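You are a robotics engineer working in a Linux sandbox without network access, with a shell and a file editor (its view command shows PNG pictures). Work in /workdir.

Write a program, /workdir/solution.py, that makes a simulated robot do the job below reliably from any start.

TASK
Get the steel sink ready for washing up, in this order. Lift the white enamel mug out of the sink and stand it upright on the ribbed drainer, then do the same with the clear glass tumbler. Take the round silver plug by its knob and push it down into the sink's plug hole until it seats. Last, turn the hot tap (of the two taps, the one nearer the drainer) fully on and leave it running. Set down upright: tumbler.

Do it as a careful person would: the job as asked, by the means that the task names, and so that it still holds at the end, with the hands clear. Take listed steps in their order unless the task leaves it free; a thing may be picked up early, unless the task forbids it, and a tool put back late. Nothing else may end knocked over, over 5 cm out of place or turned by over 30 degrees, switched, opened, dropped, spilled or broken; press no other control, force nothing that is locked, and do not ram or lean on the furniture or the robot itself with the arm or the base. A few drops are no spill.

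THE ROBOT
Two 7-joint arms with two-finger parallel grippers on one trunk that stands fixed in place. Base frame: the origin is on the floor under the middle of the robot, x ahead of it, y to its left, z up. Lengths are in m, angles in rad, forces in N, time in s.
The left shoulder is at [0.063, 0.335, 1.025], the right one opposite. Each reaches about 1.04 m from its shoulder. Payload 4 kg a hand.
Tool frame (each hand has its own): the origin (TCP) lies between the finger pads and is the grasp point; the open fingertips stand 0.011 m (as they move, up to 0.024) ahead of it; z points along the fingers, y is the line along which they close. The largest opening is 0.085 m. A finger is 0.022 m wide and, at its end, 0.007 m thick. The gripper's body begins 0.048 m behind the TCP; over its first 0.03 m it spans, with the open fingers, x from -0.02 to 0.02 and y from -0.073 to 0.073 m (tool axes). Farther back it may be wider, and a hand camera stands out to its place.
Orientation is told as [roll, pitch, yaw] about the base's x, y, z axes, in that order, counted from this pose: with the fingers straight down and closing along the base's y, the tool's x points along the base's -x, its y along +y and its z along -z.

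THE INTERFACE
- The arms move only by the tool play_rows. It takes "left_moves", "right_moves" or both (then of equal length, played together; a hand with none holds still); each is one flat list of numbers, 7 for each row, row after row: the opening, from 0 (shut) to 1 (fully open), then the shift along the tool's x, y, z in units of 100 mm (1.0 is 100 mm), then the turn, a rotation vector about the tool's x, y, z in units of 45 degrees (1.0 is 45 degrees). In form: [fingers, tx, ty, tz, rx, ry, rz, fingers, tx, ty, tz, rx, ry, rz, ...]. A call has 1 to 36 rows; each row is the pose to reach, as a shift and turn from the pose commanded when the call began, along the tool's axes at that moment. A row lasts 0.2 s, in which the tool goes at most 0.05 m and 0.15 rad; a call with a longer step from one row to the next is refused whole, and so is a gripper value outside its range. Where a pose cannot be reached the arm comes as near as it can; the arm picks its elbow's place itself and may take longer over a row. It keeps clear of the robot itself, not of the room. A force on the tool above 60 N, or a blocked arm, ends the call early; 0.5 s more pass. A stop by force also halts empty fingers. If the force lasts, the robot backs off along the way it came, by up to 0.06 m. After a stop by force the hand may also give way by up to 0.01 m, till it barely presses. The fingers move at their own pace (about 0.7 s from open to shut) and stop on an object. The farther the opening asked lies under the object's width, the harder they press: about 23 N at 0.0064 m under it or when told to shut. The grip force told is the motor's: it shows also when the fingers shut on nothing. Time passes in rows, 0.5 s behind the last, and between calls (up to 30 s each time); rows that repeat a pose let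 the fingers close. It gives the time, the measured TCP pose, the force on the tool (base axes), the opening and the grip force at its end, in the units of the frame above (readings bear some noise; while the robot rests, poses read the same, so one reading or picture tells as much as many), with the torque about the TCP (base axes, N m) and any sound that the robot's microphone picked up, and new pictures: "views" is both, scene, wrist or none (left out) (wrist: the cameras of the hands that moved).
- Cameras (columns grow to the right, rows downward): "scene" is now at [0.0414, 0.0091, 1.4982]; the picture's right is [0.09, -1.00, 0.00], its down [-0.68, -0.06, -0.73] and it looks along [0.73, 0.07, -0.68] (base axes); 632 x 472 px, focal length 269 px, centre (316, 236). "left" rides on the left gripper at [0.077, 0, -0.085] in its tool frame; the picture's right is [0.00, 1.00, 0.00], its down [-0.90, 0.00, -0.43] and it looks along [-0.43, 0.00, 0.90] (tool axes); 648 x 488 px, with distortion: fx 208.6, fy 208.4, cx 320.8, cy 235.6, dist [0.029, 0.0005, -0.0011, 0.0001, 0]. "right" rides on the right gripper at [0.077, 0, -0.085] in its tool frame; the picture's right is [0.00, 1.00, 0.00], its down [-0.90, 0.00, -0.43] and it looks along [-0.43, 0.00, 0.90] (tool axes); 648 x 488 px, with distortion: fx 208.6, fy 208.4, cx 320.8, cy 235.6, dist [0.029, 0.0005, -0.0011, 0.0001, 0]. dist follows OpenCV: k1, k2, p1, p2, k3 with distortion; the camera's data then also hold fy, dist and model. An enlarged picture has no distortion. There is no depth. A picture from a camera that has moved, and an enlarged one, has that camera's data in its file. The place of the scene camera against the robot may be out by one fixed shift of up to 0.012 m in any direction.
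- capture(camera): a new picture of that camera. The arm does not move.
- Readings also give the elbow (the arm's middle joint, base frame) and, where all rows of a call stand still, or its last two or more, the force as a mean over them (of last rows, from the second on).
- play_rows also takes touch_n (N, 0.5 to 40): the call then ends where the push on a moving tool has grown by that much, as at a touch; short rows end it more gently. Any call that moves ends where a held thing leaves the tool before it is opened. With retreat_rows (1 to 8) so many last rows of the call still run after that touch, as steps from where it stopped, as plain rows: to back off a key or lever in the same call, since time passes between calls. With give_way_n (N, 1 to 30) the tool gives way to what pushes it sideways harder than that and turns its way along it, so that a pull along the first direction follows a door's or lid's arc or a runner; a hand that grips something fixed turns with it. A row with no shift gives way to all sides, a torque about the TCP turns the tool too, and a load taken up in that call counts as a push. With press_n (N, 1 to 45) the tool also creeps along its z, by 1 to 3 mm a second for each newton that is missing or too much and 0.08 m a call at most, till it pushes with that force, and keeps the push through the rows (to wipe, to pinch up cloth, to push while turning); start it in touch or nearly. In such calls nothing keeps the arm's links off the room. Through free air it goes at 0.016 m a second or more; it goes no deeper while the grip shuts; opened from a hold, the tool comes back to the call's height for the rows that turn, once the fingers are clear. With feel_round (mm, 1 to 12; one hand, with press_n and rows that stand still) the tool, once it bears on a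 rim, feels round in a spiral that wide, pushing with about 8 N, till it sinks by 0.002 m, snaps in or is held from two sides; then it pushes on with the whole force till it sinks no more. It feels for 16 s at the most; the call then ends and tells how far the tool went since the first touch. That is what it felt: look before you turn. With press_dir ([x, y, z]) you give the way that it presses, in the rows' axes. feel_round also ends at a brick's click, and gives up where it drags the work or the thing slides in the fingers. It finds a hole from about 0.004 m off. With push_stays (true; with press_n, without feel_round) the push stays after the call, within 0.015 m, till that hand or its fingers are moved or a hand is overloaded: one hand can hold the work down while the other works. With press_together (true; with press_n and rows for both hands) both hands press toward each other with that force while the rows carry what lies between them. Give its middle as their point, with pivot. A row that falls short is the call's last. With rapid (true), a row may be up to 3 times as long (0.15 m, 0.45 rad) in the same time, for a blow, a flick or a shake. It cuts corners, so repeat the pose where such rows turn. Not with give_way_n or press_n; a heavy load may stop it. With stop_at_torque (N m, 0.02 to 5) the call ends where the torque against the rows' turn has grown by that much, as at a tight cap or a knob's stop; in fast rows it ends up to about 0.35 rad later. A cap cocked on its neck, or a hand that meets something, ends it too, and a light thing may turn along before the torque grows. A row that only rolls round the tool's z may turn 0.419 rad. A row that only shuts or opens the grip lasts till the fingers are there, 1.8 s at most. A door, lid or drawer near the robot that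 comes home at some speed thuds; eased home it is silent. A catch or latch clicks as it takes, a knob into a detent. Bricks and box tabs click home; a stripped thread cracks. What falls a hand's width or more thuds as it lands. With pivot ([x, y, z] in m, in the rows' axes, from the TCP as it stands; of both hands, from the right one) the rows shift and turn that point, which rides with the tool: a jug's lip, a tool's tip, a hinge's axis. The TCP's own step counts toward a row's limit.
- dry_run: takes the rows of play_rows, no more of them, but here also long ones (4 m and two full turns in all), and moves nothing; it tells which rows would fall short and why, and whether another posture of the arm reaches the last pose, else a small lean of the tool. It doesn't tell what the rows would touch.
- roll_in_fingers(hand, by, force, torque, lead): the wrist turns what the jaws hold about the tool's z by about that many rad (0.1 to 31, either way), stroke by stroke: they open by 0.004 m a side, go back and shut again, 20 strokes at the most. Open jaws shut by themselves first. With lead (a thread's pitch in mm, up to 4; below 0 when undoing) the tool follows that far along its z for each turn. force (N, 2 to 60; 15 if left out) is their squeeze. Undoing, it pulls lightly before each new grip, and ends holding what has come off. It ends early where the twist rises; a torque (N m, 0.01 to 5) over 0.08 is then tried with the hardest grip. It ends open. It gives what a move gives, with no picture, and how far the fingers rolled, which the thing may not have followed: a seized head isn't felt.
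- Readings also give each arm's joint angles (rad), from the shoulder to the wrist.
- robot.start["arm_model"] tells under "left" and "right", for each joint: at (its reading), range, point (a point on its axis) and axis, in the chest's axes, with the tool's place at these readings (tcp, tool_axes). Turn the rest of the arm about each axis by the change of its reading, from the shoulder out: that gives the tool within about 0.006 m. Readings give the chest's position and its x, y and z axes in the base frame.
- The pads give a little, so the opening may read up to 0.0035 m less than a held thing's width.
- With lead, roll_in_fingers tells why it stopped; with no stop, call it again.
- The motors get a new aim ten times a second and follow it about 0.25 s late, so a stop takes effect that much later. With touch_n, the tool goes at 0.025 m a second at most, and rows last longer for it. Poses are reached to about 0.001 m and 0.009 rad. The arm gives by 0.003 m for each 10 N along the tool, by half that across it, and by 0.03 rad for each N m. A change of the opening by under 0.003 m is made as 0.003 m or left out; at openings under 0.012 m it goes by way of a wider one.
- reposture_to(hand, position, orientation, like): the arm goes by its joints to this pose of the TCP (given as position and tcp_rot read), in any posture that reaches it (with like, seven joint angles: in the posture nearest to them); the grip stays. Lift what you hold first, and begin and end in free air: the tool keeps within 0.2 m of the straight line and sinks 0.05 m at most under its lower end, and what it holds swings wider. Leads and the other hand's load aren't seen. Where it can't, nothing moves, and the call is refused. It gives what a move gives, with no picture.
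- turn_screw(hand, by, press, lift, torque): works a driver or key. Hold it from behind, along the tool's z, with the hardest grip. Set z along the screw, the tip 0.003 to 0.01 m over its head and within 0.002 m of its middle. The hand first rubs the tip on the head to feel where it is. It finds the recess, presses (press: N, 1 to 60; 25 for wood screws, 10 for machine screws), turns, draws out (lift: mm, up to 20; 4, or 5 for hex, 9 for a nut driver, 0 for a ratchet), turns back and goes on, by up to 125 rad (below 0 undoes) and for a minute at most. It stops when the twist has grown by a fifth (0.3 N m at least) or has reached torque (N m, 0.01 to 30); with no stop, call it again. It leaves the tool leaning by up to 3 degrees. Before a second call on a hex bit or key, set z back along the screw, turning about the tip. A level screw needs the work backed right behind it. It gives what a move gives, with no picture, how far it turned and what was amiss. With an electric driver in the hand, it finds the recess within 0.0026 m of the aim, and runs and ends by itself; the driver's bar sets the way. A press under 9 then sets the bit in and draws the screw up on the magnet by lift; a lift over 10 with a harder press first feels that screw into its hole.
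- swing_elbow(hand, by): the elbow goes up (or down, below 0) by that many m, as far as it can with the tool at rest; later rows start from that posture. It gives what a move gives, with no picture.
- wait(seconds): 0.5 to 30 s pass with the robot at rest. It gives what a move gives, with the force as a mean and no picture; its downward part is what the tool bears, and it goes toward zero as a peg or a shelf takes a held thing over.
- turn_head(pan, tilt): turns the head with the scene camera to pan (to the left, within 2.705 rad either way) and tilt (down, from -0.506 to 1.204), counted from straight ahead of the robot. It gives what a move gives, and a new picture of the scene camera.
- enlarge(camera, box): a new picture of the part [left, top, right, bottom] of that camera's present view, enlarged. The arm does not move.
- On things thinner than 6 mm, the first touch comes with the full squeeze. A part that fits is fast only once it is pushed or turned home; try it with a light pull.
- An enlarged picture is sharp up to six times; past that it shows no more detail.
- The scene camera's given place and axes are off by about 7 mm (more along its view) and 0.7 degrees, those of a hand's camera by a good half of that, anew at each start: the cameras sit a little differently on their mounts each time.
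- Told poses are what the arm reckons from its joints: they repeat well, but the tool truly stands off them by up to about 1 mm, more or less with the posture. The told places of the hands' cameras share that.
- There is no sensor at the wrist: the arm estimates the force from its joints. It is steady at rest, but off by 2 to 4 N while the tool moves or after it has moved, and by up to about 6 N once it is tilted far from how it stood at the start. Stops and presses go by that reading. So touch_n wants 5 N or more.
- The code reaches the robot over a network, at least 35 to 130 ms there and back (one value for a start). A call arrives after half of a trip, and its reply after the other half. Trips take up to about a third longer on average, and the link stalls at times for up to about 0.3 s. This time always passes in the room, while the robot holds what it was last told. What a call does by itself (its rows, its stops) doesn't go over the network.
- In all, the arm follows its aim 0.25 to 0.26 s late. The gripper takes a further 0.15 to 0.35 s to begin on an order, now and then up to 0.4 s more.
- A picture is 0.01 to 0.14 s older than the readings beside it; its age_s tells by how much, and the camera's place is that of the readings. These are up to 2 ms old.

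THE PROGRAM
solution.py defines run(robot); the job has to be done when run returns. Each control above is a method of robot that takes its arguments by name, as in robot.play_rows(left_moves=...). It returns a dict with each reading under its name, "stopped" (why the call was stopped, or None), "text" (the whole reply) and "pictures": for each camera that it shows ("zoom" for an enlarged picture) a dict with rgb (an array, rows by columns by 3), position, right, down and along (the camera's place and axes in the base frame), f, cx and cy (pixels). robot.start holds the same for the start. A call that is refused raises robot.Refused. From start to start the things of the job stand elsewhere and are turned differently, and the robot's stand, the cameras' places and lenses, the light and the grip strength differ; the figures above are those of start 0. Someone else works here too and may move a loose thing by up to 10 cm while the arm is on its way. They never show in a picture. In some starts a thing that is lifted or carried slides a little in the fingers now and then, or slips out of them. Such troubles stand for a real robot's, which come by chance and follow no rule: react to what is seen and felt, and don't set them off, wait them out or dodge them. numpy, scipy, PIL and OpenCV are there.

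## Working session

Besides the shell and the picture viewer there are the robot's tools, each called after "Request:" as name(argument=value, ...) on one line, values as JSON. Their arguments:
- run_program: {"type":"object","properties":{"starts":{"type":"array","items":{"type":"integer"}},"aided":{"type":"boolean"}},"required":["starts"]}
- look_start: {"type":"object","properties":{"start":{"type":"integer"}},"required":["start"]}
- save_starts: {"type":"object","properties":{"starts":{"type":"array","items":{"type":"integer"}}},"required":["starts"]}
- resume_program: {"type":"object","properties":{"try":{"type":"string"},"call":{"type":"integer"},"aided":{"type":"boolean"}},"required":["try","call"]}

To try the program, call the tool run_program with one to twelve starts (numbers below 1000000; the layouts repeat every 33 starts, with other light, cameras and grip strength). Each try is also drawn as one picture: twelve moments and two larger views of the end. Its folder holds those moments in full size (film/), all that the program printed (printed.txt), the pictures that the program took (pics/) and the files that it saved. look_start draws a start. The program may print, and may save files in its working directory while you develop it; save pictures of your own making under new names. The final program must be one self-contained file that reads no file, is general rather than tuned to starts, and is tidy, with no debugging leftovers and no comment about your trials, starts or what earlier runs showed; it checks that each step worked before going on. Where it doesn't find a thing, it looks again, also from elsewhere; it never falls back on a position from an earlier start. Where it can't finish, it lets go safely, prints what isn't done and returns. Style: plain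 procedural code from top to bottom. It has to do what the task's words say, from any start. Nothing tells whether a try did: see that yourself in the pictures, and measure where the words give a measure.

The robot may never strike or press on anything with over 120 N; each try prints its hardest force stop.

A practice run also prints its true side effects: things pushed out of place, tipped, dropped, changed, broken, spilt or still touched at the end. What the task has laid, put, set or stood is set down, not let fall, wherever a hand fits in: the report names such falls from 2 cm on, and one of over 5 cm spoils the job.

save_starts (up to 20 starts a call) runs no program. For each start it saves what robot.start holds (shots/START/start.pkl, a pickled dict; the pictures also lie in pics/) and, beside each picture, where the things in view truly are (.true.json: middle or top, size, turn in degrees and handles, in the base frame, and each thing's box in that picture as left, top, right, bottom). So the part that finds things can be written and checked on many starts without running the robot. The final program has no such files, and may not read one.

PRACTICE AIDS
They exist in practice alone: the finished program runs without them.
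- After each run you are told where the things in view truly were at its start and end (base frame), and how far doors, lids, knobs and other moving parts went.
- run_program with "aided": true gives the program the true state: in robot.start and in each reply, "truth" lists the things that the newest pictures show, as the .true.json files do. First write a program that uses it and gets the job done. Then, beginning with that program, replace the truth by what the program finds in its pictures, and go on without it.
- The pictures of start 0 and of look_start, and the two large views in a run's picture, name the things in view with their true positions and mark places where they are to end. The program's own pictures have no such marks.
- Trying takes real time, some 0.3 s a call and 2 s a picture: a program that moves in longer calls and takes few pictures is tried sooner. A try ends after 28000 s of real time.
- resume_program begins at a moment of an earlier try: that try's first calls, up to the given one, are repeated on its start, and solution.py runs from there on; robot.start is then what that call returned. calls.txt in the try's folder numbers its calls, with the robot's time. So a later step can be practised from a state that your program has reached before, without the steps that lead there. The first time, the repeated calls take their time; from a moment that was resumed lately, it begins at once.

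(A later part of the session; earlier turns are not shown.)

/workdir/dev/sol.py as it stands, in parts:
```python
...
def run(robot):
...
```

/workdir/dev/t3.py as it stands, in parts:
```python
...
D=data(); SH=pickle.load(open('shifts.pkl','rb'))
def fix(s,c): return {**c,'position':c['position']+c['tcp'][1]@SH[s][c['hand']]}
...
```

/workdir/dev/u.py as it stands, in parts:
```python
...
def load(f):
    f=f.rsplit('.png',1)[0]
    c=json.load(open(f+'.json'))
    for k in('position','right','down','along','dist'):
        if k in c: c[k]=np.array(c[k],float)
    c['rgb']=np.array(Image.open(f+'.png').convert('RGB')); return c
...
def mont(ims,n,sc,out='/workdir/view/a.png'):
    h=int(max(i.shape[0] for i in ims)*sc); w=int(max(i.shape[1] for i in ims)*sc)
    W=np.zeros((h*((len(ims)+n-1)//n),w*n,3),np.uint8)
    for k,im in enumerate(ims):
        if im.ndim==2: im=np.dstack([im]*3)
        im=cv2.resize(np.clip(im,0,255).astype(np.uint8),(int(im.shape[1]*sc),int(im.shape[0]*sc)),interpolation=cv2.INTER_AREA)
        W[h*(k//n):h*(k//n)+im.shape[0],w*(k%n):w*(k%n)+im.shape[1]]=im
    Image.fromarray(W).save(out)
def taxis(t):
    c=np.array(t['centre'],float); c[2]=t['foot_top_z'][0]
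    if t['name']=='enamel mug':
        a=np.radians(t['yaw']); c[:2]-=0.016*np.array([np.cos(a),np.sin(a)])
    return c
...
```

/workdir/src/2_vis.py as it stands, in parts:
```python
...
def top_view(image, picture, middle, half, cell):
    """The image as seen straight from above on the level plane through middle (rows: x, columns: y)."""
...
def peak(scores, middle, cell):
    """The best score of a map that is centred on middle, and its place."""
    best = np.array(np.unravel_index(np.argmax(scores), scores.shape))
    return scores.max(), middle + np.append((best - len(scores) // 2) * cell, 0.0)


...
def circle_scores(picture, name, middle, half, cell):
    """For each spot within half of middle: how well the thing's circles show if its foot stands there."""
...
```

```bash
cd /workdir && cat src/5_look.py src/6_task.py; cat dev/dbg.py; cat dev/build.sh dev/mk.sh
```

```text
# ---------------------------------------------------------------- looking

def camera_mount(start, hand):
    """A hand camera's data with its place and axes told in the tool's frame."""
    picture = start["pictures"][hand]
    axes = Rotation.from_euler("xyz", start[f"{hand}_tcp_rot"]).as_matrix() @ np.diag([-1.0, 1.0, -1.0])
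    mount = {**picture, **{key: picture[key] @ axes for key in ("right", "down", "along")}}
    mount["position"] = (picture["position"] - start[f"{hand}_position"]) @ axes
    return mount


def enlarge_at(job, camera, view, target, zoom):
    """An enlarged picture about the target, which is given in the same frame as the camera's view."""
    size = np.array(view["rgb"].shape[1::-1])
    half = size / zoom / 2
    middle = np.clip(project(view, target), half, size - half)
    box = np.round([*(middle - half), *(middle + half)]).astype(int).tolist()
    return job.robot.enlarge(camera=camera, box=box)["pictures"]["zoom"]


def hand_picture(job, target, half):
    """A picture by the working hand's camera that takes in half around the target."""
    pose, mount = present_pose(job), job.mounts[job.hand]
    in_tool = (target - pose[:3]) @ tool_axes(pose)
    depth = (in_tool - mount["position"]) @ mount["along"]
    zoom = np.clip(len(mount["rgb"]) / 2 / mount["f"] * depth / half, 1.1, 6)
    picture = enlarge_at(job, job.hand, mount, in_tool, zoom)
    shift = tool_axes(pose) @ job.camera_shifts.get(job.hand, np.zeros(3))
    return {**picture, "position": picture["position"] + shift}


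def true_up_camera(job):
    """Measure how the working hand's camera sits on its mount, with the fingers against the bright drainer."""
    job.opening[job.hand] = FULL_OPENING
    pictures = []
    for x, y in ((-0.14, 0.45), (-0.115, 0.48), (-0.085, 0.44), (-0.06, 0.46)):
        place = from_sink(job.sink, [x, y, 1.06])
        travel(job, np.array([*place, arm_bearing(job.hand, place), 0.8, 0]))
        pose = present_pose(job)
        pictures.append(enlarge_at(job, job.hand, job.mounts[job.hand], np.zeros(3), 2.8))
        if len(pictures) > 1:
            blend = {**pictures[-1], "rgb": np.mean([picture["rgb"] for picture in pictures], axis=0)}
            contrast, shift = camera_shift(blend, pose[:3], tool_axes(pose), float(reading(job, "grip_width")))
            if contrast > 0.33:
                job.camera_shifts[job.hand] = shift
                return
    job.camera_shifts[job.hand] = np.zeros(3)


def look_from(job, eye, target, half):
    """Bring a hand camera as near to eye as it can come, and take a picture of the target."""
    hand, pose = plan_view(job, target, eye, half)
    use_hand(job, hand)
    travel(job, pose)
    if job.opening[hand] != FULL_OPENING:
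        set_fingers(job, FULL_OPENING)
    return hand_picture(job, target, half)


def find_sink(job):
    """Find the sink with the head camera, then place it more exactly with a hand camera."""
    first_pan = job.robot.start["head pan, tilt"][0]
    for pan in (first_pan, first_pan - 0.4, first_pan + 0.4, 0.0, -0.9, 0.9):
        job.readings = job.robot.turn_head(pan=pan, tilt=0.75)
        picture = job.readings["pictures"]["scene"]
        ahead = 0.7 * bearing(pan) + [0, 0, WORKTOP_Z]
        score, sink = match_sink(picture, ahead, 1.1, 0.008, pan + np.radians(np.arange(-80, 81, 2)))
        tap = from_sink(sink, [TAP_X, TAP_Y, CAP_Z])
        if score > 0.5 and find_cap(enlarge_at(job, "scene", picture, tap, 5), tap, 0.15) is not None:
            job.sink = sink
            break
    else:
        raise RuntimeError("the sink is nowhere in sight")
    middle = from_sink(job.sink, [-0.02, 0.27, WORKTOP_Z])
    picture = look_from(job, from_sink(job.sink, [-0.15, 0.27, 1.3]), middle, 0.4)
    score, sink = match_sink(picture, middle, 0.75, 0.003, job.sink[2] + np.radians(np.arange(-4, 4.1, 0.25)))
    if score > 0.4 and level_distance(sink, job.sink) < 0.07:
        job.sink = sink


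def locate(picture, name, near, half):
    """The best score within half of near, and the foot of the thing that would give it."""
    score, foot = peak(circle_scores(picture, name, near, half, 0.0012), near, 0.0012)
    return score, peak(circle_scores(picture, name, foot, 0.003, 0.0005), foot, 0.0005)[1]


def inspect(job, name, near):
    """Look straight down at a place. If the thing stands upright there, note where and return True."""
    top = near + [0, 0, HEIGHT[name]]
    picture = look_from(job, top + [0, 0, 0.25], top, 0.09)
    score, foot = locate(picture, name, near, 0.03)
    if score < 0.6 or (name != "plug" and name != vessel_kind(picture, foot)):
        return False
    handle = None
    if name == "mug":
        angles = np.radians(np.arange(0, 360, 2.0))
        handle = angles[np.argmax(handle_scores(picture, foot, angles))]
    job.things[name] = SimpleNamespace(foot=foot, handle=handle)
    return True


def survey(job, area, names):
    """Look over the bowl or the drainer, from more places if need be, and note which of the things stand there."""
    floor = BOWL_Z if area is BOWL else DRAINER_Z
    local = np.array([(area[0] + area[1]) / 2, (area[2] + area[3]) / 2, floor])
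    middle, cell = from_sink(job.sink, local), 0.0012
    for name in names:
        job.things.pop(name, None)
    maps = {name: [] for name in names}
    for eyes in (((0.0, 0.08), (-0.04, -0.08)), ((-0.12, 0.0),)):
        for x, y in eyes:
            eye = from_sink(job.sink, [local[0] + x, local[1] + y, 1.16 if area is BOWL else 1.24])
            picture = look_from(job, eye, middle + [0, 0, 0.04], 0.28)
            for name in names:
                maps[name].append(circle_scores(picture, name, middle, 0.26, cell))
        for name in names:
            scores = np.sort(maps[name], axis=0)[-2:].mean(axis=0)
            for _ in range(3):
                score, foot = peak(scores, middle, cell)
                if name in job.things or score < 0.5:
                    break
                cv2.circle(scores, cv2.minMaxLoc(scores)[3], int(0.035 / cell), 0, -1)
                if all(np.linalg.norm(foot - other.foot) > 0.05 for other in job.things.values()):
                    inspect(job, name, foot)
        if all(name in job.things for name in names):
            return


def find(job, name):
    """Make sure where a thing is now: first where it was last seen, then anywhere on the sink."""
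    areas = (DRAINER, BOWL) if name == "plug" else (BOWL, DRAINER)
    if name in job.things:
        if inspect(job, name, job.things[name].foot):
            return
        areas = (DRAINER, BOWL) if on_drainer(job, name, -0.05) else (BOWL, DRAINER)
    for area in areas:
        survey(job, area, [name])
        if name in job.things:
            return
    raise RuntimeError(f"the {name} is not to be seen standing anywhere")


def on_drainer(job, name, margin):
    foot = job.things[name].foot
    return foot[2] > BOWL_Z + 0.1 and depth_inside(DRAINER, to_sink(job.sink, foot)) > margin


# ---------------------------------------------------------------- taking and setting down

def holding(job):
    """Whether the fingers are stopped by something as wide as what they should hold."""
    low, high = (0.009, 0.026) if job.load.name == "plug" else (0.0012, 0.02)
    return low < reading(job, "grip_width") < high


def take(job, name, plan):
    """Come down on a thing in steps, checking at each that it is still there, then pinch and lift it."""
    thing, pose = job.things[name], plan.take
    use_hand(job, plan.hand)
    job.opening[job.hand] = PINCH_OPENING
    travel(job, raised(pose, 0.08), name)
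    for height, next_height in ((0.08, 0.03), (0.03, 0)) if name == "plug" else ((0.08, 0.055), (0.055, 0)):
        picture = hand_picture(job, thing.foot + [0, 0, HEIGHT[name]], 0.075)
        score, foot = locate(picture, name, thing.foot, 0.02)
        if score < 0.45 or level_distance(foot, thing.foot) > 0.008:
            raise RuntimeError(f"the {name} is no longer where it was")
        pose, thing.foot = shifted(pose, foot - thing.foot), foot
        if next_height:
            move(job, raised(pose, next_height), 0.02)
    if feel_toward(job, pose, 7, 0.005) and reading(job, "position")[2] > pose[2] + 0.005:
        raise RuntimeError(f"the fingers met something on their way down to the {name}")
    set_fingers(job, 0)
    job.load = SimpleNamespace(name=name, foot=plan.held, balls=load_balls(name, thing, pose))
    if not holding(job):
        job.load = None
        raise RuntimeError(f"the fingers missed the {name}")
    move(job, raised(pose, 0.04), 0.01)
    check_load(job)


def load_balls(name, thing, pose):
    """Balls in the tool's frame that cover a thing as it is taken at that pose."""
    middle = thing.foot + [0, 0, HEIGHT[name] / 2]
    balls = [(middle, np.hypot(RADIUS[name], HEIGHT[name] / 2) - 0.005)]
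    if thing.handle is not None:
        balls.append((middle + 0.055 * bearing(thing.handle), 0.025))
    return np.array([[*((point - pose[:3]) @ tool_axes(pose)), radius] for point, radius in balls])


def check_load(job):
    pose = present_pose(job)
    foot = pose[:3] + tool_axes(pose) @ job.load.foot
    picture = hand_picture(job, foot + [0, 0, HEIGHT[job.load.name]], 0.07)
    if not holding(job):
        raise RuntimeError(f"the {job.load.name} slipped out of the fingers")
    locate(picture, job.load.name, foot, 0.015)


def lower_onto(job, pose):
    """Lower the load until it bears on what is under it, which it should at about that pose."""
    last = np.inf
    for _ in range(6):
        touched = feel_toward(job, raised(pose, -0.015), 6, 0.003)
        height = reading(job, "position")[2]
        if not holding(job):
            raise RuntimeError(f"the {job.load.name} slipped out of the fingers")
        if not touched or height < pose[2] + 0.006 or height > last - 0.0015:
            return
        last = height


def let_go(job):
    """Open the fingers and draw the hand straight up off what it has set down."""
    pose = present_pose(job)
    set_fingers(job, PINCH_OPENING - 0.006)
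    note_load_left(job)
    feel_toward(job, raised(pose, 0.03), 20, 0.005)
    move(job, raised(pose, 0.08), 0.02)


def note_load_left(job):
    """Note the load as standing under the place where the hand last had it."""
    pose = present_pose(job)
    foot = pose[:3] + tool_axes(pose) @ job.load.foot
    foot[2] = BOWL_Z if depth_inside(BOWL, to_sink(job.sink, foot)) > 0 else DRAINER_Z
    job.things[job.load.name] = SimpleNamespace(foot=foot, handle=None)
    job.load = None


def carry(job, name, plan, push=0):
    """Take a thing, stand it on the plan's spot, push it down with that force, and let go."""
    take(job, name, plan)
    travel(job, raised(plan.put, 0.05))
    check_load(job)
    move(job, raised(plan.put, 0.02), 0.01)
    lower_onto(job, plan.put)
    if push:
        pose = present_pose(job)
        play(job, [pose] * 10, press_n=push, press_dir=(-tool_axes(pose)[2]).tolist())
    let_go(job)


def free_spots(job, name, xs, ys, z):
    """Those spots of a grid on the sink that leave room to the other things, and a cost for being near them."""
    spots = from_sink(job.sink, grid(xs, ys, [z]))
    gaps = np.ones(len(spots))
    for other, thing in job.things.items():
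        if other != name:
            gaps = np.minimum(gaps, np.linalg.norm(spots - thing.foot, axis=1))
    return spots[gaps > 0.135], 6 * np.maximum(0.19 - gaps[gaps > 0.135], 0)


def bring(job, name, spots, costs, steepest, push=0):
    """Carry a thing to one of the spots and return True; or, where no one arm does that well,
    only to a place from which the rest is easy, and return False."""
    foot = job.things[name].foot
    direct = plan_carry(job, name, foot, spots, costs, steepest)
    if direct is None or direct.cost > 1.3:
        stops = np.vstack([free_spots(job, name, (-0.13, -0.05), (-0.13, -0.04, 0.06, 0.15), BOWL_Z)[0],
                           free_spots(job, name, (-0.19, -0.1), (0.39, 0.47), DRAINER_Z)[0]])
        onward = [plan_carry(job, name, stop, spots, costs, steepest) for stop in stops]
        staged = plan_carry(job, name, foot, stops, np.array([plan.cost if plan else np.inf for plan in onward]))
        if staged and (direct is None or staged.cost < direct.cost):
            carry(job, name, staged)
            return False
    if direct is None:
        raise RuntimeError(f"no hand can take the {name} from where it is")
    carry(job, name, direct, push)
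    return True


def back_off(job):
    """After a mishap: set down whatever is still held, open the fingers and get the hand clear."""
    if job.load and holding(job):
        pose = present_pose(job)
        spots = np.vstack([free_spots(job, job.load.name, (-0.13, -0.03), (-0.14, 0.0, 0.14), BOWL_Z)[0],
                           free_spots(job, job.load.name, (-0.18, -0.08), (0.4, 0.5, 0.6), DRAINER_Z)[0]])
        puts = np.array([np.append(spot - tool_axes(pose) @ job.load.foot, pose[3:]) for spot in spots])
        put = puts[np.argmin(end_strain(job, job.hand, puts, job.load.name) + level_distance(puts, pose))]
        travel(job, raised(put, 0.04))
        lower_onto(job, put)
        let_go(job)
    elif job.hand:
        if job.load:
            note_load_left(job)
        set_fingers(job, max(job.opening[job.hand], PINCH_OPENING))
        pose = present_pose(job)
        if clearance(job, job.hand, pose[None], hand_balls(PINCH_OPENING))[0] < 0.02:
            feel_toward(job, raised(pose, 0.06), 20, 0.005)


# ---------------------------------------------------------------- the steps of the job

def stand_on_drainer(job, name):
    """One go at a vessel. Returns whether it is then seen standing on the drainer."""
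    find(job, name)
    if not on_drainer(job, name, 0.05):
        spots, costs = free_spots(job, name, np.arange(-0.17, 0.12, 0.04), np.arange(0.41, 0.74, 0.04), DRAINER_Z)
        costs += 2 * np.maximum(0.13 - depth_inside(DRAINER, to_sink(job.sink, spots)), 0)
        if name == "mug":
            # The corner that both arms reach is kept for the tumbler.
            costs += 3 * np.maximum(0.17 - level_distance(to_sink(job.sink, spots), [-0.17, 0.41]), 0)
        bring(job, name, spots, costs, 0.6)
        find(job, name)
    return on_drainer(job, name, 0.05)


def find_plug_hole(job):
    near = from_sink(job.sink, [0, 0, BOWL_Z])
    for offset in ([0, 0, 0.25], [-0.06, 0.05, 0.28], [-0.06, -0.05, 0.33]):
        score, hole = locate(look_from(job, near + offset, near, 0.08), "plug hole", near, 0.04)
        if score > 0.7:
            return hole
    raise RuntimeError("the plug hole is not to be seen")


def seat_plug(job):
    """One go at the plug. Returns whether it was pushed down and is then seen in the middle of the hole."""
    if job.hole is None:
        job.hole = find_plug_hole(job)
    find(job, "plug")
    if not bring(job, "plug", job.hole[None], np.zeros(1), 0.3, push=40):
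        return False
    find(job, "plug")
    return np.linalg.norm(job.things["plug"].foot - job.hole) < 0.005


def look_at_tap(job, facing):
    """Look at the hot tap from the front: the middle of its spokes and their bearing."""
    near = from_sink(job.sink, [TAP_X, TAP_Y, SPOKE_Z])
    for offset in ([-0.09, 0, 0.04], [-0.13, 0, 0.07], [-0.12, 0.03, 0.09]):
        travel(job, np.append(near + turn_z(job.sink[2]) @ offset, facing))
        picture = hand_picture(job, near, 0.06)
        hub = find_cap(picture, near, 0.05)
        if hub is not None:
            hub[2] = SPOKE_Z
            return hub, spoke_bearing(picture, hub)
    raise RuntimeError("the hot tap is not to be seen")


def open_hot_tap(job):
    """One go at the tap: the shut fingertips push its front spoke anticlockwise up to the stop.
    Returns whether the stop was felt and the head is seen to have made its quarter turn."""
    facing = np.array([job.sink[2], 1.15, 0])
    at_tap = np.append(from_sink(job.sink, [TAP_X, TAP_Y, SPOKE_Z]), facing)
    use_hand(job, min(SIDE, key=lambda hand: posture(hand, at_tap[None])[2][0]))
    job.opening[job.hand] = 0
    hub, spokes = look_at_tap(job, facing)
    if job.tap_shut is None:
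        job.tap_shut = job.sink[2] + np.pi + wrap(4 * (spokes - job.sink[2])) / 4
    ahead, left = bearing(job.sink[2]), bearing(job.sink[2] + np.pi / 2)

    def turned(spokes):
        return (spokes - job.tap_shut + 0.04) % (np.pi / 2) - 0.04

    def behind_spoke(angle, radius=0.027, gap=0.004):
        spoke = job.tap_shut + angle
        corner = hub + radius * bearing(spoke) - gap * bearing(spoke + np.pi / 2)
        return np.append(corner + 0.007 * left - 0.024 * tool_axes(at_tap)[:, 2], facing)

    first = turned(spokes)
    entry = behind_spoke(first, 0.022, 0.011)
    move(job, shifted(entry, -0.04 * ahead), 0.02)
    feel_toward(job, entry, 8)
    arc = [behind_spoke(angle) for angle in np.arange(first, max(1.15, first + 0.01), 0.07)]
    play(job, arc)
    at_stop = feel_toward(job, shifted(present_pose(job), 0.03 * ahead), 14, 0.002)
    move(job, shifted(present_pose(job), -0.06 * ahead), 0.015)
    _, spokes = look_at_tap(job, facing)
    return at_stop and turned(spokes) > 1.35


def look_round(job):
    """Find the sink and the things on it."""
    if job.sink is None:
        clear_the_view(job)
        find_sink(job)
    survey(job, DRAINER, ["plug"])
    survey(job, BOWL, ["mug", "tumbler"])
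    return True


def keep_trying(job, step, *arguments):
    """Repeat a step until it is seen to have worked, backing off after each mishap."""
    troubles = (RuntimeError, job.robot.Refused)
    for _ in range(8):
        try:
            if job.load is None and step(job, *arguments):
                return True
        except troubles as trouble:
            print(f"Trying again: {trouble}.")
        try:
            back_off(job)
        except troubles as trouble:
            print(f"Could not back off: {trouble}.")
    return False


def run(robot):
    job = SimpleNamespace(robot=robot, readings=robot.start, hand=None, load=None,
                          opening=dict.fromkeys(SIDE, FULL_OPENING),
                          mounts={hand: camera_mount(robot.start, hand) for hand in SIDE}, camera_shifts={},
                          sink=None, hole=None, tap_shut=None, things={})
    steps = [("find the sink", look_round),
             ("stand the mug on the drainer", stand_on_drainer, "mug"),
             ("stand the tumbler on the drainer", stand_on_drainer, "tumbler"),
             ("seat the plug", seat_plug),
             ("turn the hot tap fully on", open_hot_tap)]
    for number, (title, *step) in enumerate(steps):
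        if not keep_trying(job, *step):
            print("Not done:", "; ".join(left[0] for left in steps[number:]))
            break
        print("Done:", title)
    keep_trying(job, lambda job: put_hand_away(job) is None)


# ======== debug
import pickle, traceback
np.set_printoptions(precision=4,suppress=True,linewidth=200)
_L=[]; _T={}; _J=[None]
def _fmt(v):
    if isinstance(v,SimpleNamespace): return 'job' if hasattr(v,'robot') else '{'+' '.join(f'{k}={_fmt(x)}' for k,x in vars(v).items() if k!='balls')+'}'
    if isinstance(v,dict): return 'pic#%s'%v.get('n')
    if isinstance(v,np.ndarray): return str(v) if v.size<9 else f'arr{v.shape}'
    if isinstance(v,(float,np.floating)): return '%.4g'%v
    if isinstance(v,(tuple,list)): return '('+', '.join(_fmt(x) for x in v[:4])+')'
    return str(v)
def _wrap(n,extra=None):
    f=globals()[n]
    def g(*a,**k):
        if a and hasattr(a[0],'robot'): _J[0]=a[0]
        r=f(*a,**k)
        print('  %.0f'%_J[0].readings['clock'] if _J[0] else '',n,' '.join(_fmt(x) for x in a if not hasattr(x,'robot')),'->',_fmt(r),extra(a,r) if extra else '')
        return r
    globals()[n]=g
_N={'mug':'enamel mug','plug hole':'catering sink plug hole'}
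def _true(name):
    t=_T.get(_N.get(name,name))
    if not t: return None,None
    if 'top' in t: return np.array(t['top']),t
    c=np.array(t['centre'],float); c[2]-=HEIGHT[name]/2
    if name=='mug': c-=0.016*bearing(np.radians(t['yaw']))
    return c,t
def _loc(a,r):
    c,t=_true(a[1]); return '' if c is None else 'ERR %s tilt %s yaw %s'%(np.round(1000*(r[1]-c),1),t.get('tilt'),t.get('yaw'))
def _st(a,r):
    j=a[0]; return 'at %s F %s w %s el %s'%(present_pose(j),reading(j,'ft_force'),reading(j,'grip_width'),reading(j,'elbow')[2])
class _R:
    def __init__(s,r): s.r=r; s.start=r.start; s.Refused=r.Refused; s.n=0
    def __getattr__(s,n):
        def f(**k):
            r=getattr(s.r,n)(**k); s.n+=1
            if r.get('truth') and r.get('pictures'): _T.update({t['name']:t for t in r['truth']})
            odd=[l for l in r['text'].split('\n') if l and not l.startswith(('left','right','chest','head','clock'))]
            if odd and n!='enlarge': print('  ! call',s.n,[o[:130] for o in odd])
            if 'press_n' in k: h=_J[0].hand; print('  press',r[h+'_position'],r[h+'_ft_force'],r[h+'_grip_width'])
            if n=='enlarge':
                p=r['pictures']['zoom']; p['n']=s.n; j=_J[0]
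                _L.append({**p,'rgb':cv2.imencode('.png',p['rgb'])[1],'truth':dict(_T),'cam':k['camera'],'pose':present_pose(j) if j and j.hand else None,'shift':j.camera_shifts.get(j.hand) if j else None,'load':dict(vars(j.load)) if j and j.load else None,'sink':j.sink if j else None,'by':[x.name for x in traceback.extract_stack() if x.name not in('g','f')][-4:]})
            return r
        return f
_wrap('locate',_loc); _wrap('clear_the_view')
for _n in ('plan_carry','camera_shift','match_sink','vessel_kind'): _wrap(_n)
_wrap('inspect',lambda a,r:_fmt(a[0].things.get(a[1])))
_wrap('look_at_tap',lambda a,r:str({k:v for k,v in _T.get('hot tap head',{}).items() if k in('centre','now')}))
for _n in ('feel_toward','set_fingers'): _wrap(_n,_st)
_run=run
def run(robot):
    try: _run(_R(robot))
    finally: pickle.dump(_L,open('log.pkl','wb'))
cd /workdir; sh dev/mk.sh; cp dev/sol.py solution.py; if [ "$1" = dbg ]; then cat dev/dbg.py >> solution.py; fi; python3 -c "import solution"
cd /workdir; cat src/[0-9]_*.py > dev/sol.py
```

```bash
cd /workdir && cut -c1-260 runs/013_start0/printed.txt | head -70; cat dev/u.py; cat dev/t4.py
```

```text
  18 clear_the_view  -> None 
  19 match_sink pic#None [0.6969 0.0657 0.902 ] 1.1 0.008 arr(81,) -> (0.7241, [ 0.6809 -0.2204 -0.0107]) 
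  27 camera_shift pic#11 [0.5707 0.2619 1.0598] arr(3, 3) 0.0853 -> (0.46, [-0.0004 -0.0018  0.0015]) 
  31 match_sink pic#13 [0.6638 0.0498 0.902 ] 0.75 0.003 arr(33,) -> (0.3817, [ 0.7302 -0.2363 -0.0064]) 
  40 locate pic#19 plug [0.6701 0.2686 0.895 ] 0.03 -> (0.8518, [0.6706 0.2686 0.895 ]) ERR [ 2.6 -0.4  0.5] tilt 0 yaw -82.0
  40 inspect plug [0.6701 0.2686 0.895 ] -> True {foot=[0.6706 0.2686 0.895 ] handle=None}
  59 camera_shift pic#28 [0.5711 0.2611 1.0608] arr(3, 3) 0.0853 -> (0.4527, [-0.0022 -0.0022  0.0015]) 
  67 locate pic#32 mug [ 0.7962 -0.2693  0.617 ] 0.03 -> (0.9167, [ 0.794  -0.2683  0.617 ]) ERR [ 2. -3.  0.] tilt 0 yaw -101.0
  67 vessel_kind pic#32 [ 0.794  -0.2683  0.617 ] -> mug 
  67 inspect mug [ 0.7962 -0.2693  0.617 ] -> True {foot=[ 0.794  -0.2683  0.617 ] handle=2.094}
  69 locate pic#34 tumbler [ 0.5886 -0.3773  0.617 ] 0.03 -> (0.8327, [ 0.5899 -0.3776  0.617 ]) ERR [ 3.9 -2.6  0. ] tilt 0 yaw -20.0
  69 vessel_kind pic#34 [ 0.5899 -0.3776  0.617 ] -> mug 
  69 inspect tumbler [ 0.5886 -0.3773  0.617 ] -> False None
  75 locate pic#38 tumbler [ 0.5898 -0.3761  0.617 ] 0.03 -> (0.8171, [ 0.5899 -0.3776  0.617 ]) ERR [ 3.9 -2.6  0. ] tilt 0 yaw -20.0
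  75 vessel_kind pic#38 [ 0.5899 -0.3776  0.617 ] -> mug 
  75 inspect tumbler [ 0.5898 -0.3761  0.617 ] -> False None
Done: find the sink
  77 locate pic#40 mug [ 0.794  -0.2683  0.617 ] 0.03 -> (0.8996, [ 0.7932 -0.2673  0.617 ]) ERR [ 1.2 -2.   0. ] tilt 0 yaw -101.0
  77 vessel_kind pic#40 [ 0.7932 -0.2673  0.617 ] -> mug 
  77 inspect mug [ 0.794  -0.2683  0.617 ] -> True {foot=[ 0.7932 -0.2673  0.617 ] handle=2.094}
  77 plan_carry mug [ 0.7932 -0.2673  0.617 ] arr(38, 3) arr(38,) 0.6 -> {cost=0.9718 hand=right held=[-0.0339 -0.041   0.0495] take=[ 0.7932 -0.3083  0.677  -0.      0.6     0.    ] put=[0.5434 0.32   0.955  0.6981 0.6    0.    ] spot=[0.5171 0.3514 0.895 ]} 
  81 locate pic#43 mug [ 0.7932 -0.2673  0.617 ] 0.02 -> (0.7657, [ 0.7939 -0.2683  0.617 ]) ERR [ 1.9 -3.   0. ] tilt 0 yaw -101.0
  82 locate pic#45 mug [ 0.7939 -0.2683  0.617 ] 0.02 -> (0.7113, [ 0.7941 -0.2678  0.617 ]) ERR [ 2.1 -2.5  0. ] tilt 0 yaw -101.0
  85 feel_toward [ 0.7941 -0.3088  0.677  -0.      0.6     0.    ] 7 0.005 -> False at [ 0.7949 -0.3088  0.6774 -0.0016  0.6    -0.    ] F [ 0.2 -1.7  0.1] w 0.0444 el 1.1942
  87 set_fingers 0 -> None at [ 0.7968 -0.3073  0.683  -0.0086  0.601   0.012 ] F [-0.1 -1.5  3.3] w 0.0108 el 1.1971
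  88 locate pic#49 mug [ 0.792  -0.2703  0.6507] 0.015 -> (0.5286, [ 0.7922 -0.2726  0.6507]) ERR [-3.6  0.4  4.7] tilt 8 yaw -119.0
  98 locate pic#52 mug [0.5165 0.351  0.9445] 0.015 -> (0.4827, [0.5183 0.3477 0.9445]) ERR [-2.7 -3.   4.5] tilt 8 yaw -79.0
  ! call 54 ["stopped in row 8 (right hand): the force on the tool changed by as much as was asked; the commanded pose now lies on the row's lin"]
  101 feel_toward [0.5434 0.32   0.94   0.6981 0.6    0.    ] 6 0.003 -> True at [0.5439 0.32   0.963  0.6916 0.593  0.012 ] F [ 0.9 -0.6  0.7] w 0.0097 el 1.2793
  ! call 55 ["stopped in row 5 (right hand): the force on the tool changed by as much as was asked; the commanded pose now lies on the row's lin"]
  103 feel_toward [0.5434 0.32   0.94   0.6981 0.6    0.    ] 6 0.003 -> True at [0.5436 0.3198 0.9632 0.6946 0.602  0.012 ] F [0.8 0.3 0. ] w 0.0097 el 1.281
  104 set_fingers 0.038 -> None at [ 0.5433  0.32    0.9624  0.7036  0.604  -0.004 ] F [ 1.5 -0.3 -0.4] w 0.0384 el 1.28
  106 feel_toward [0.5436 0.3198 0.9932 0.6946 0.602  0.012 ] 20 0.005 -> False at [0.5431 0.3198 0.9934 0.6946 0.6    0.012 ] F [ 1.1 -1.  -1.5] w 0.0384 el 1.2862
  111 set_fingers 0.085 -> None at [0.4602 0.2827 1.1155 1.0296 0.459  0.    ] F [ 1.  -0.6  0. ] w 0.0853 el 1.328
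  111 locate pic#61 mug [0.5172 0.3513 0.895 ] 0.03 -> (0.8898, [0.5256 0.3503 0.895 ]) ERR [ 1.3 -0.7  0. ] tilt 0 yaw -91.0
  111 vessel_kind pic#61 [0.5256 0.3503 0.895 ] -> mug 
  111 inspect mug [0.5172 0.3513 0.895 ] -> True {foot=[0.5256 0.3503 0.895 ] handle=4.712}
Done: stand the mug on the drainer
  119 locate pic#67 tumbler [ 0.5898 -0.3749  0.617 ] 0.03 -> (0.8338, [ 0.5874 -0.3786  0.617 ]) ERR [ 1.4 -3.6  0. ] tilt 0 yaw -20.0
  119 vessel_kind pic#67 [ 0.5874 -0.3786  0.617 ] -> mug 
  119 inspect tumbler [ 0.5898 -0.3749  0.617 ] -> False None
  124 locate pic#71 tumbler [ 0.5886 -0.3761  0.617 ] 0.03 -> (0.8316, [ 0.5874 -0.3788  0.617 ]) ERR [ 1.4 -3.8  0. ] tilt 0 yaw -20.0
  124 vessel_kind pic#71 [ 0.5874 -0.3788  0.617 ] -> mug 
  124 inspect tumbler [ 0.5886 -0.3761  0.617 ] -> False None
Trying again: the tumbler is not to be seen standing anywhere.
  142 set_fingers 0.085 -> None at [ 0.4848  0.3545  1.1547 -0.0086 -0.002  -0.002 ] F [ 0.5 -1.  -0.1] w 0.0853 el 1.4298
  160 locate pic#90 tumbler [ 0.5886 -0.3773  0.617 ] 0.03 -> (0.8231, [ 0.5899 -0.3753  0.617 ]) ERR [ 3.9 -0.3  0. ] tilt 0 yaw -20.0
  160 vessel_kind pic#90 [ 0.5899 -0.3753  0.617 ] -> mug 
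  160 inspect tumbler [ 0.5886 -0.3773  0.617 ] -> False None
  166 locate pic#94 tumbler [ 0.5898 -0.3761  0.617 ] 0.03 -> (0.8354, [ 0.5864 -0.3788  0.617 ]) ERR [ 0.4 -3.8  0. ] tilt 0 yaw -20.0
  166 vessel_kind pic#94 [ 0.5864 -0.3788  0.617 ] -> mug 
  166 inspect tumbler [ 0.5898 -0.3761  0.617 ] -> False None
Trying again: the tumbler is not to be seen standing anywhere.
  183 set_fingers 0.085 -> None at [ 0.4851  0.3551  1.1543 -0.0106 -0.005  -0.009 ] F [ 0.3 -0.1  0.3] w 0.0853 el 1.428
  201 locate pic#113 tumbler [ 0.5886 -0.3773  0.617 ] 0.03 -> (0.828, [ 0.5894 -0.3751  0.617 ]) ERR [ 3.4 -0.1  0. ] tilt 0 yaw -20.0
  201 vessel_kind pic#113 [ 0.5894 -0.3751  0.617 ] -> mug 
  201 inspect tumbler [ 0.5886 -0.3773  0.617 ] -> False None
  206 locate pic#117 tumbler [ 0.5898 -0.3761  0.617 ] 0.03 -> (0.8279, [ 0.5874 -0.3788  0.617 ]) ERR [ 1.4 -3.8  0. ] tilt 0 yaw -20.0
  206 vessel_kind pic#117 [ 0.5874 -0.3788  0.617 ] -> mug 
  206 inspect tumbler [ 0.5898 -0.3761  0.617 ] -> False None
Trying again: the tumbler is not to be seen standing anywhere.
  224 set_fingers 0.085 -> None at [ 0.4853  0.355   1.1556 -0.0086 -0.005  -0.005 ] F [ 0.1 -0.6  0. ] w 0.0853 el 1.426
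  242 locate pic#136 tumbler [ 0.5886 -0.3773  0.617 ] 0.03 -> (0.8381, [ 0.5874 -0.3786  0.617 ]) ERR [ 1.4 -3.6  0. ] tilt 0 yaw -20.0
  242 vessel_kind pic#136 [ 0.5874 -0.3786  0.617 ] -> mug 
  242 inspect tumbler [ 0.5886 -0.3773  0.617 ] -> False None
  248 locate pic#140 tumbler [ 0.5898 -0.3761  0.617 ] 0.03 -> (0.8338, [ 0.5874 -0.3788  0.617 ]) ERR [ 1.4 -3.8  0. ] tilt 0 yaw -20.0
  248 vessel_kind pic#140 [ 0.5874 -0.3788  0.617 ] -> mug 
  248 inspect tumbler [ 0.5898 -0.3761  0.617 ] -> False None
Trying again: the tumbler is not to be seen standing anywhere.
  265 set_fingers 0.085 -> None at [ 0.4848  0.3547  1.1546 -0.0036 -0.     -0.003 ] F [-0.3 -0.2 -0.5] w 0.0853 el 1.425
import json,numpy as np,cv2,glob,os
from PIL import Image
def load(f):
    f=f.rsplit('.png',1)[0]
    c=json.load(open(f+'.json'))
    for k in('position','right','down','along','dist'):
        if k in c: c[k]=np.array(c[k],float)
    c['rgb']=np.array(Image.open(f+'.png').convert('RGB')); return c
def ray(c,u,v):
    if 'dist' in c:
        K=np.array([[c['f'],0,c['cx']],[0,c['fy'],c['cy']],[0,0,1]])
        x,y=cv2.undistortPoints(np.array([[[u,v]]],float),K,c['dist'])[0,0]
    else: x,y=(u-c['cx'])/c['f'],(v-c['cy'])/c.get('fy',c['f'])
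    return c['along']+x*c['right']+y*c['down']
def hit(c,u,v,z,ax=2):
    d=ray(c,u,v); return c['position']+d*(z-c['position'][ax])/d[ax]
import pickle
def data():
    return {int(f.split('start')[1].split('/')[0]):pickle.load(open(f,'rb')) for f in sorted(glob.glob('/workdir/runs/012_start*/data.pkl'),key=lambda f:int(f.split('start')[1].split('/')[0]))}
def mont(ims,n,sc,out='/workdir/view/a.png'):
    h=int(max(i.shape[0] for i in ims)*sc); w=int(max(i.shape[1] for i in ims)*sc)
    W=np.zeros((h*((len(ims)+n-1)//n),w*n,3),np.uint8)
    for k,im in enumerate(ims):
        if im.ndim==2: im=np.dstack([im]*3)
        im=cv2.resize(np.clip(im,0,255).astype(np.uint8),(int(im.shape[1]*sc),int(im.shape[0]*sc)),interpolation=cv2.INTER_AREA)
        W[h*(k//n):h*(k//n)+im.shape[0],w*(k%n):w*(k%n)+im.shape[1]]=im
    Image.fromarray(W).save(out)
def taxis(t):
    c=np.array(t['centre'],float); c[2]=t['foot_top_z'][0]
    if t['name']=='enamel mug':
        a=np.radians(t['yaw']); c[:2]-=0.016*np.array([np.cos(a),np.sin(a)])
    return c
np.set_printoptions(precision=4,suppress=True,linewidth=200)
from t3 import *
import sol
def locate(c,name,tr):
    return peak(circle_scores(c,name,tr,0.008,0.0005),tr,0.0005)[1]
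ang=np.linspace(0,2*np.pi,180,endpoint=False)
def ring(c,img,p,r,h):
    cell=.0007; F=edge_field(top_view(img,c,p+[0,0,h],.06,cell),0.02); n=len(F)//2; out=[]
    for rr in r:
        ij=[n+rr/cell*np.cos(ang),n+rr/cell*np.sin(ang)]
        out.append(np.mean(map_coordinates(F[...,0],ij,order=1)*np.cos(2*ang)+map_coordinates(F[...,1],ij,order=1)*np.sin(2*ang)))
    return out
r=np.arange(.005,.05,.0005)
for name,tn,ks,hs in (('plug','plug',('drainer','plug'),np.arange(0,.029,.002)),('plug hole',None,('hole',),np.arange(-.012,.008,.002)),('mug','enamel mug',('enamel mug',),[.079]),('tumbler','tumbler',('tumbler',),[.091])):
    A=[]
    for s,d in D.items():
        tr=taxis(d['T'][tn]) if tn else np.array(d['T']['catering sink plug hole']['top'])
        for k in ks:
            c=fix(s,d[k]); p=locate(c,name,tr); img=brightness(c)
            A.append([ring(c,img,p,r,h) for h in hs])
    A=np.mean(A,0); m=A.max(0)
    print(name,[(round(r[i]*1000,1).item(),round(hs[A[:,i].argmax()]*1000),round(m[i],2).item()) for i in range(1,len(r)-1) if m[i]>=m[i-1] and m[i]>=m[i+1] and m[i]>.4])
    if name in('mug','tumbler'): print(np.round(m[r>.034],2))
def blue(c,p,name):
    rad,h=CIRCLES[name][0]
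    rgb=cv2.GaussianBlur(c['rgb'].astype(np.float32),(0,0),0.6); b=np.log((rgb[...,2]+8)/(rgb[...,0]+8))
    f=lambda r: np.median(sample(b,c,p+[0,0,h]+r*bearing(ang)))
    return max(f(rad+x) for x in(-.001,0,.001,.002))-max(f(rad-.007),f(rad+.008))
for s,d in D.items():
    print(s,[[round(float(blue(fix(s,d[k]),locate(fix(s,d[k]),'mug',taxis(d['T'][tn])),'mug')),2) for k in('bowl0','bowl1',tn)] for tn in('enamel mug','tumbler')])
mont([d['enamel mug']['rgb'] for d in list(D.values())[:8]]+[D[s]['tap']['rgb'] for s in (1,8,16,24)],6,.4)
```

```bash
cd /workdir && cat > dev/lg.py <<'EOF'
import sys,pickle,glob,cv2,numpy as np
sys.path.insert(0,'/workdir/dev')
from u import mont
def log(run):
    f=run if run.endswith('pkl') else glob.glob(f'/workdir/runs/{run}/log.pkl')[0]
    L=pickle.load(open(f,'rb'))
    for p in L: p['rgb']=cv2.imdecode(p['rgb'],1)
    return {p['n']:p for p in L}
if __name__=='__main__':
    L=log(sys.argv[1]); mont([L[int(n)]['rgb'] for n in sys.argv[4:]],int(sys.argv[2]),float(sys.argv[3]))
EOF
python3 dev/lg.py 013_start0 4 .6 13 32 34 67 43 45 49 52
```

```text
(no output)
```

View /workdir/view/a.png

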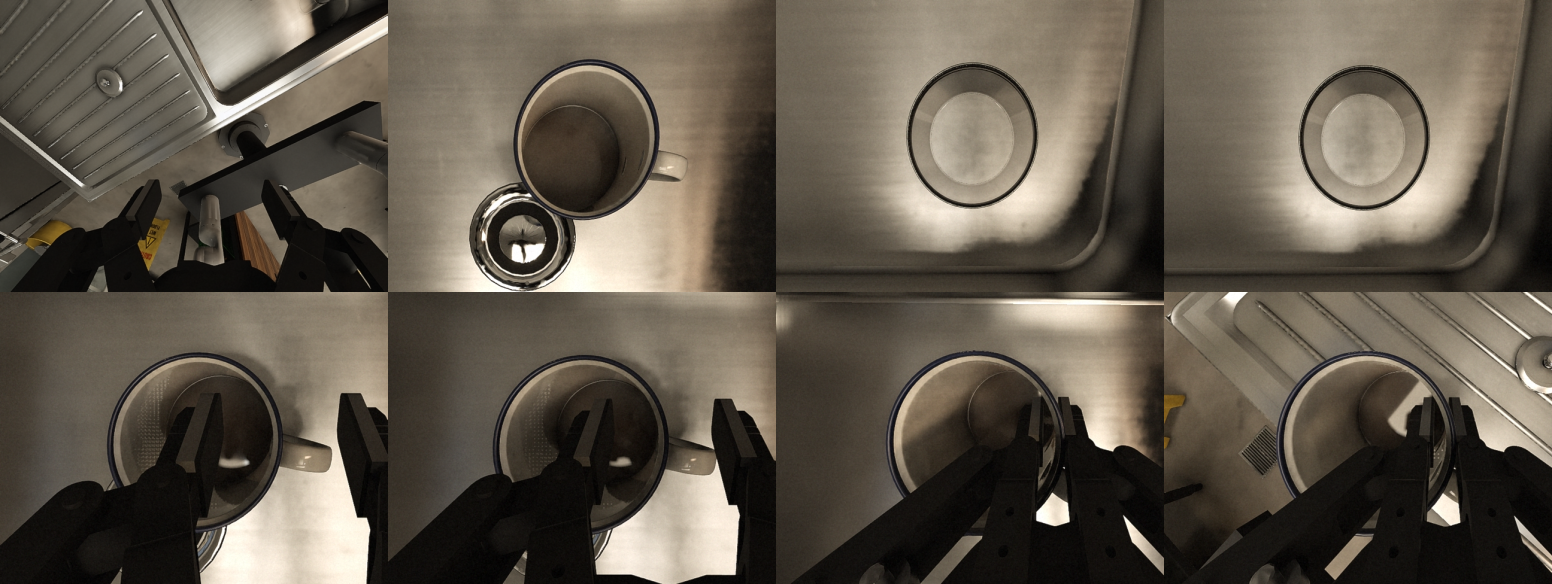

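```bash
cd /workdir && cat dev/t3.py | head -30; cat dev/t5.py; ls runs | head -80 | tr '\n' ' '; nproc
```

```text
from u import *
from sol import *
D=data(); SH=pickle.load(open('shifts.pkl','rb'))
def fix(s,c): return {**c,'position':c['position']+c['tcp'][1]@SH[s][c['hand']]}
E={}
if __name__=='__main__':
  for s,d in D.items():
    T=d['T']; h=T['catering sink plug hole']; S=np.array([*h['top'][:2],np.radians(h['yaw']+90)]); o=[]
    for name,tn,ks in (('mug','enamel mug',('bowl0','bowl1','enamel mug')),('tumbler','tumbler',('bowl0','bowl1','tumbler')),('plug hole',None,('bowl0','hole')),('plug','plug',('drainer','plug'))):
        tr=taxis(T[tn]) if tn else np.array(h['top']); o.append('|')
        for k in ks:
            c=fix(s,d[k]); mid=from_sink(S,[0,.57,DRAINER_Z] if name=='plug' else [-.03,0,BOWL_Z]); cell=0.0012
            M=circle_scores(c,name,mid,0.26,cell); n=len(M)//2
            i,j=np.round((tr-mid)[:2]/cell).astype(int)+n
            m=np.zeros(M.shape,bool); m[max(i-10,0):i+11,max(j-10,0):j+11]=1
            sc,p=peak(np.where(m,M,-1),mid,cell); o.append('%.2f/%.2f'%(sc,M[~m].max()))
            sc,p=peak(circle_scores(c,name,p,0.006,0.0005),p,0.0005)
            E.setdefault((name,k),[]).append((turn_z(-S[2])@(p-tr))[:2]*1000)
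    print(s,*o)
  for k,e in E.items(): print(k,np.round(np.mean(e,0),1),np.round(np.std(e,0),1),np.abs(e).max().round(1))
from t3 import *
for s,d in D.items():
    T=d['T']; o=[]; h=T['catering sink plug hole']; a0=np.radians(h['yaw']+90)
    for k in('bowl0','bowl1','enamel mug'):
        c=fix(s,d[k]); tr=taxis(T['enamel mug']); p=peak(circle_scores(c,'mug',tr,0.008,0.0005),tr,0.0005)[1]
        sc,a=find_handle(c,p); o.append('%.2f %4.0f'%(sc,np.degrees(wrap(a-np.radians(T['enamel mug']['yaw'])))))
    C=np.array(T['hot tap head']['centre']); c=fix(s,d['tap']); p=find_cap(c,C,0); q=find_cap(d['taps'],C,0)
    an=np.radians(np.arange(0,360,1.)-45)+a0; b=bar_scores(c,np.array([*p[:2],SPOKE_Z]),(.017,.03),.0045,an).reshape(4,-1).mean(0)
    print(s,*o,np.round(1000*turn_z(-a0)@(p-C),1)[:2],None if q is None else np.round(1000*(q-C))[:2],b.argmax()-45,'%.2f'%b.max())
003_start0 004_start0 005_start0 006_start0 007_start0 008_start13 009_start13 010_start13 011_start13 012_start1 012_start11 012_start12 012_start14 012_start16 012_start17 012_start18 012_start24 012_start29 012_start3 012_start31 012_start8 013_start0 2
```

```bash
cd /workdir/dev && sh mk.sh && cat > t6.py <<'EOF'
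from t3 import *
from lg import log
def cases():
    out=[]
    for s,d in D.items():
        for k in('bowl0','bowl1','enamel mug'):
            t=d['T']['enamel mug']; out.append((f'{s}{k[-2:]}',fix(s,d[k]),t))
    L=log('013_start0')
    for n in(32,40,61): out.append((f'L{n}',L[n],L[n]['truth']['enamel mug']))
    return out
if __name__=='__main__':
  ims=[]
  for nm,c,t in cases():
    if 'l0' in nm or 'l1' in nm: continue
    tr=taxis(t); p=peak(circle_scores(c,'mug',tr,0.008,0.0005),tr,0.0005)[1]
    v=np.nan_to_num(top_view(c['rgb'].astype(np.float32),c,p+[0,0,.062],.1,.0007))
    M=cv2.getRotationMatrix2D((len(v)//2,len(v)//2),-t['yaw']+90,1); ims.append(cv2.warpAffine(v,M,v.shape[:2]))
  mont(ims,5,1)
EOF
python3 t6.py
```

```text
(no output)
```

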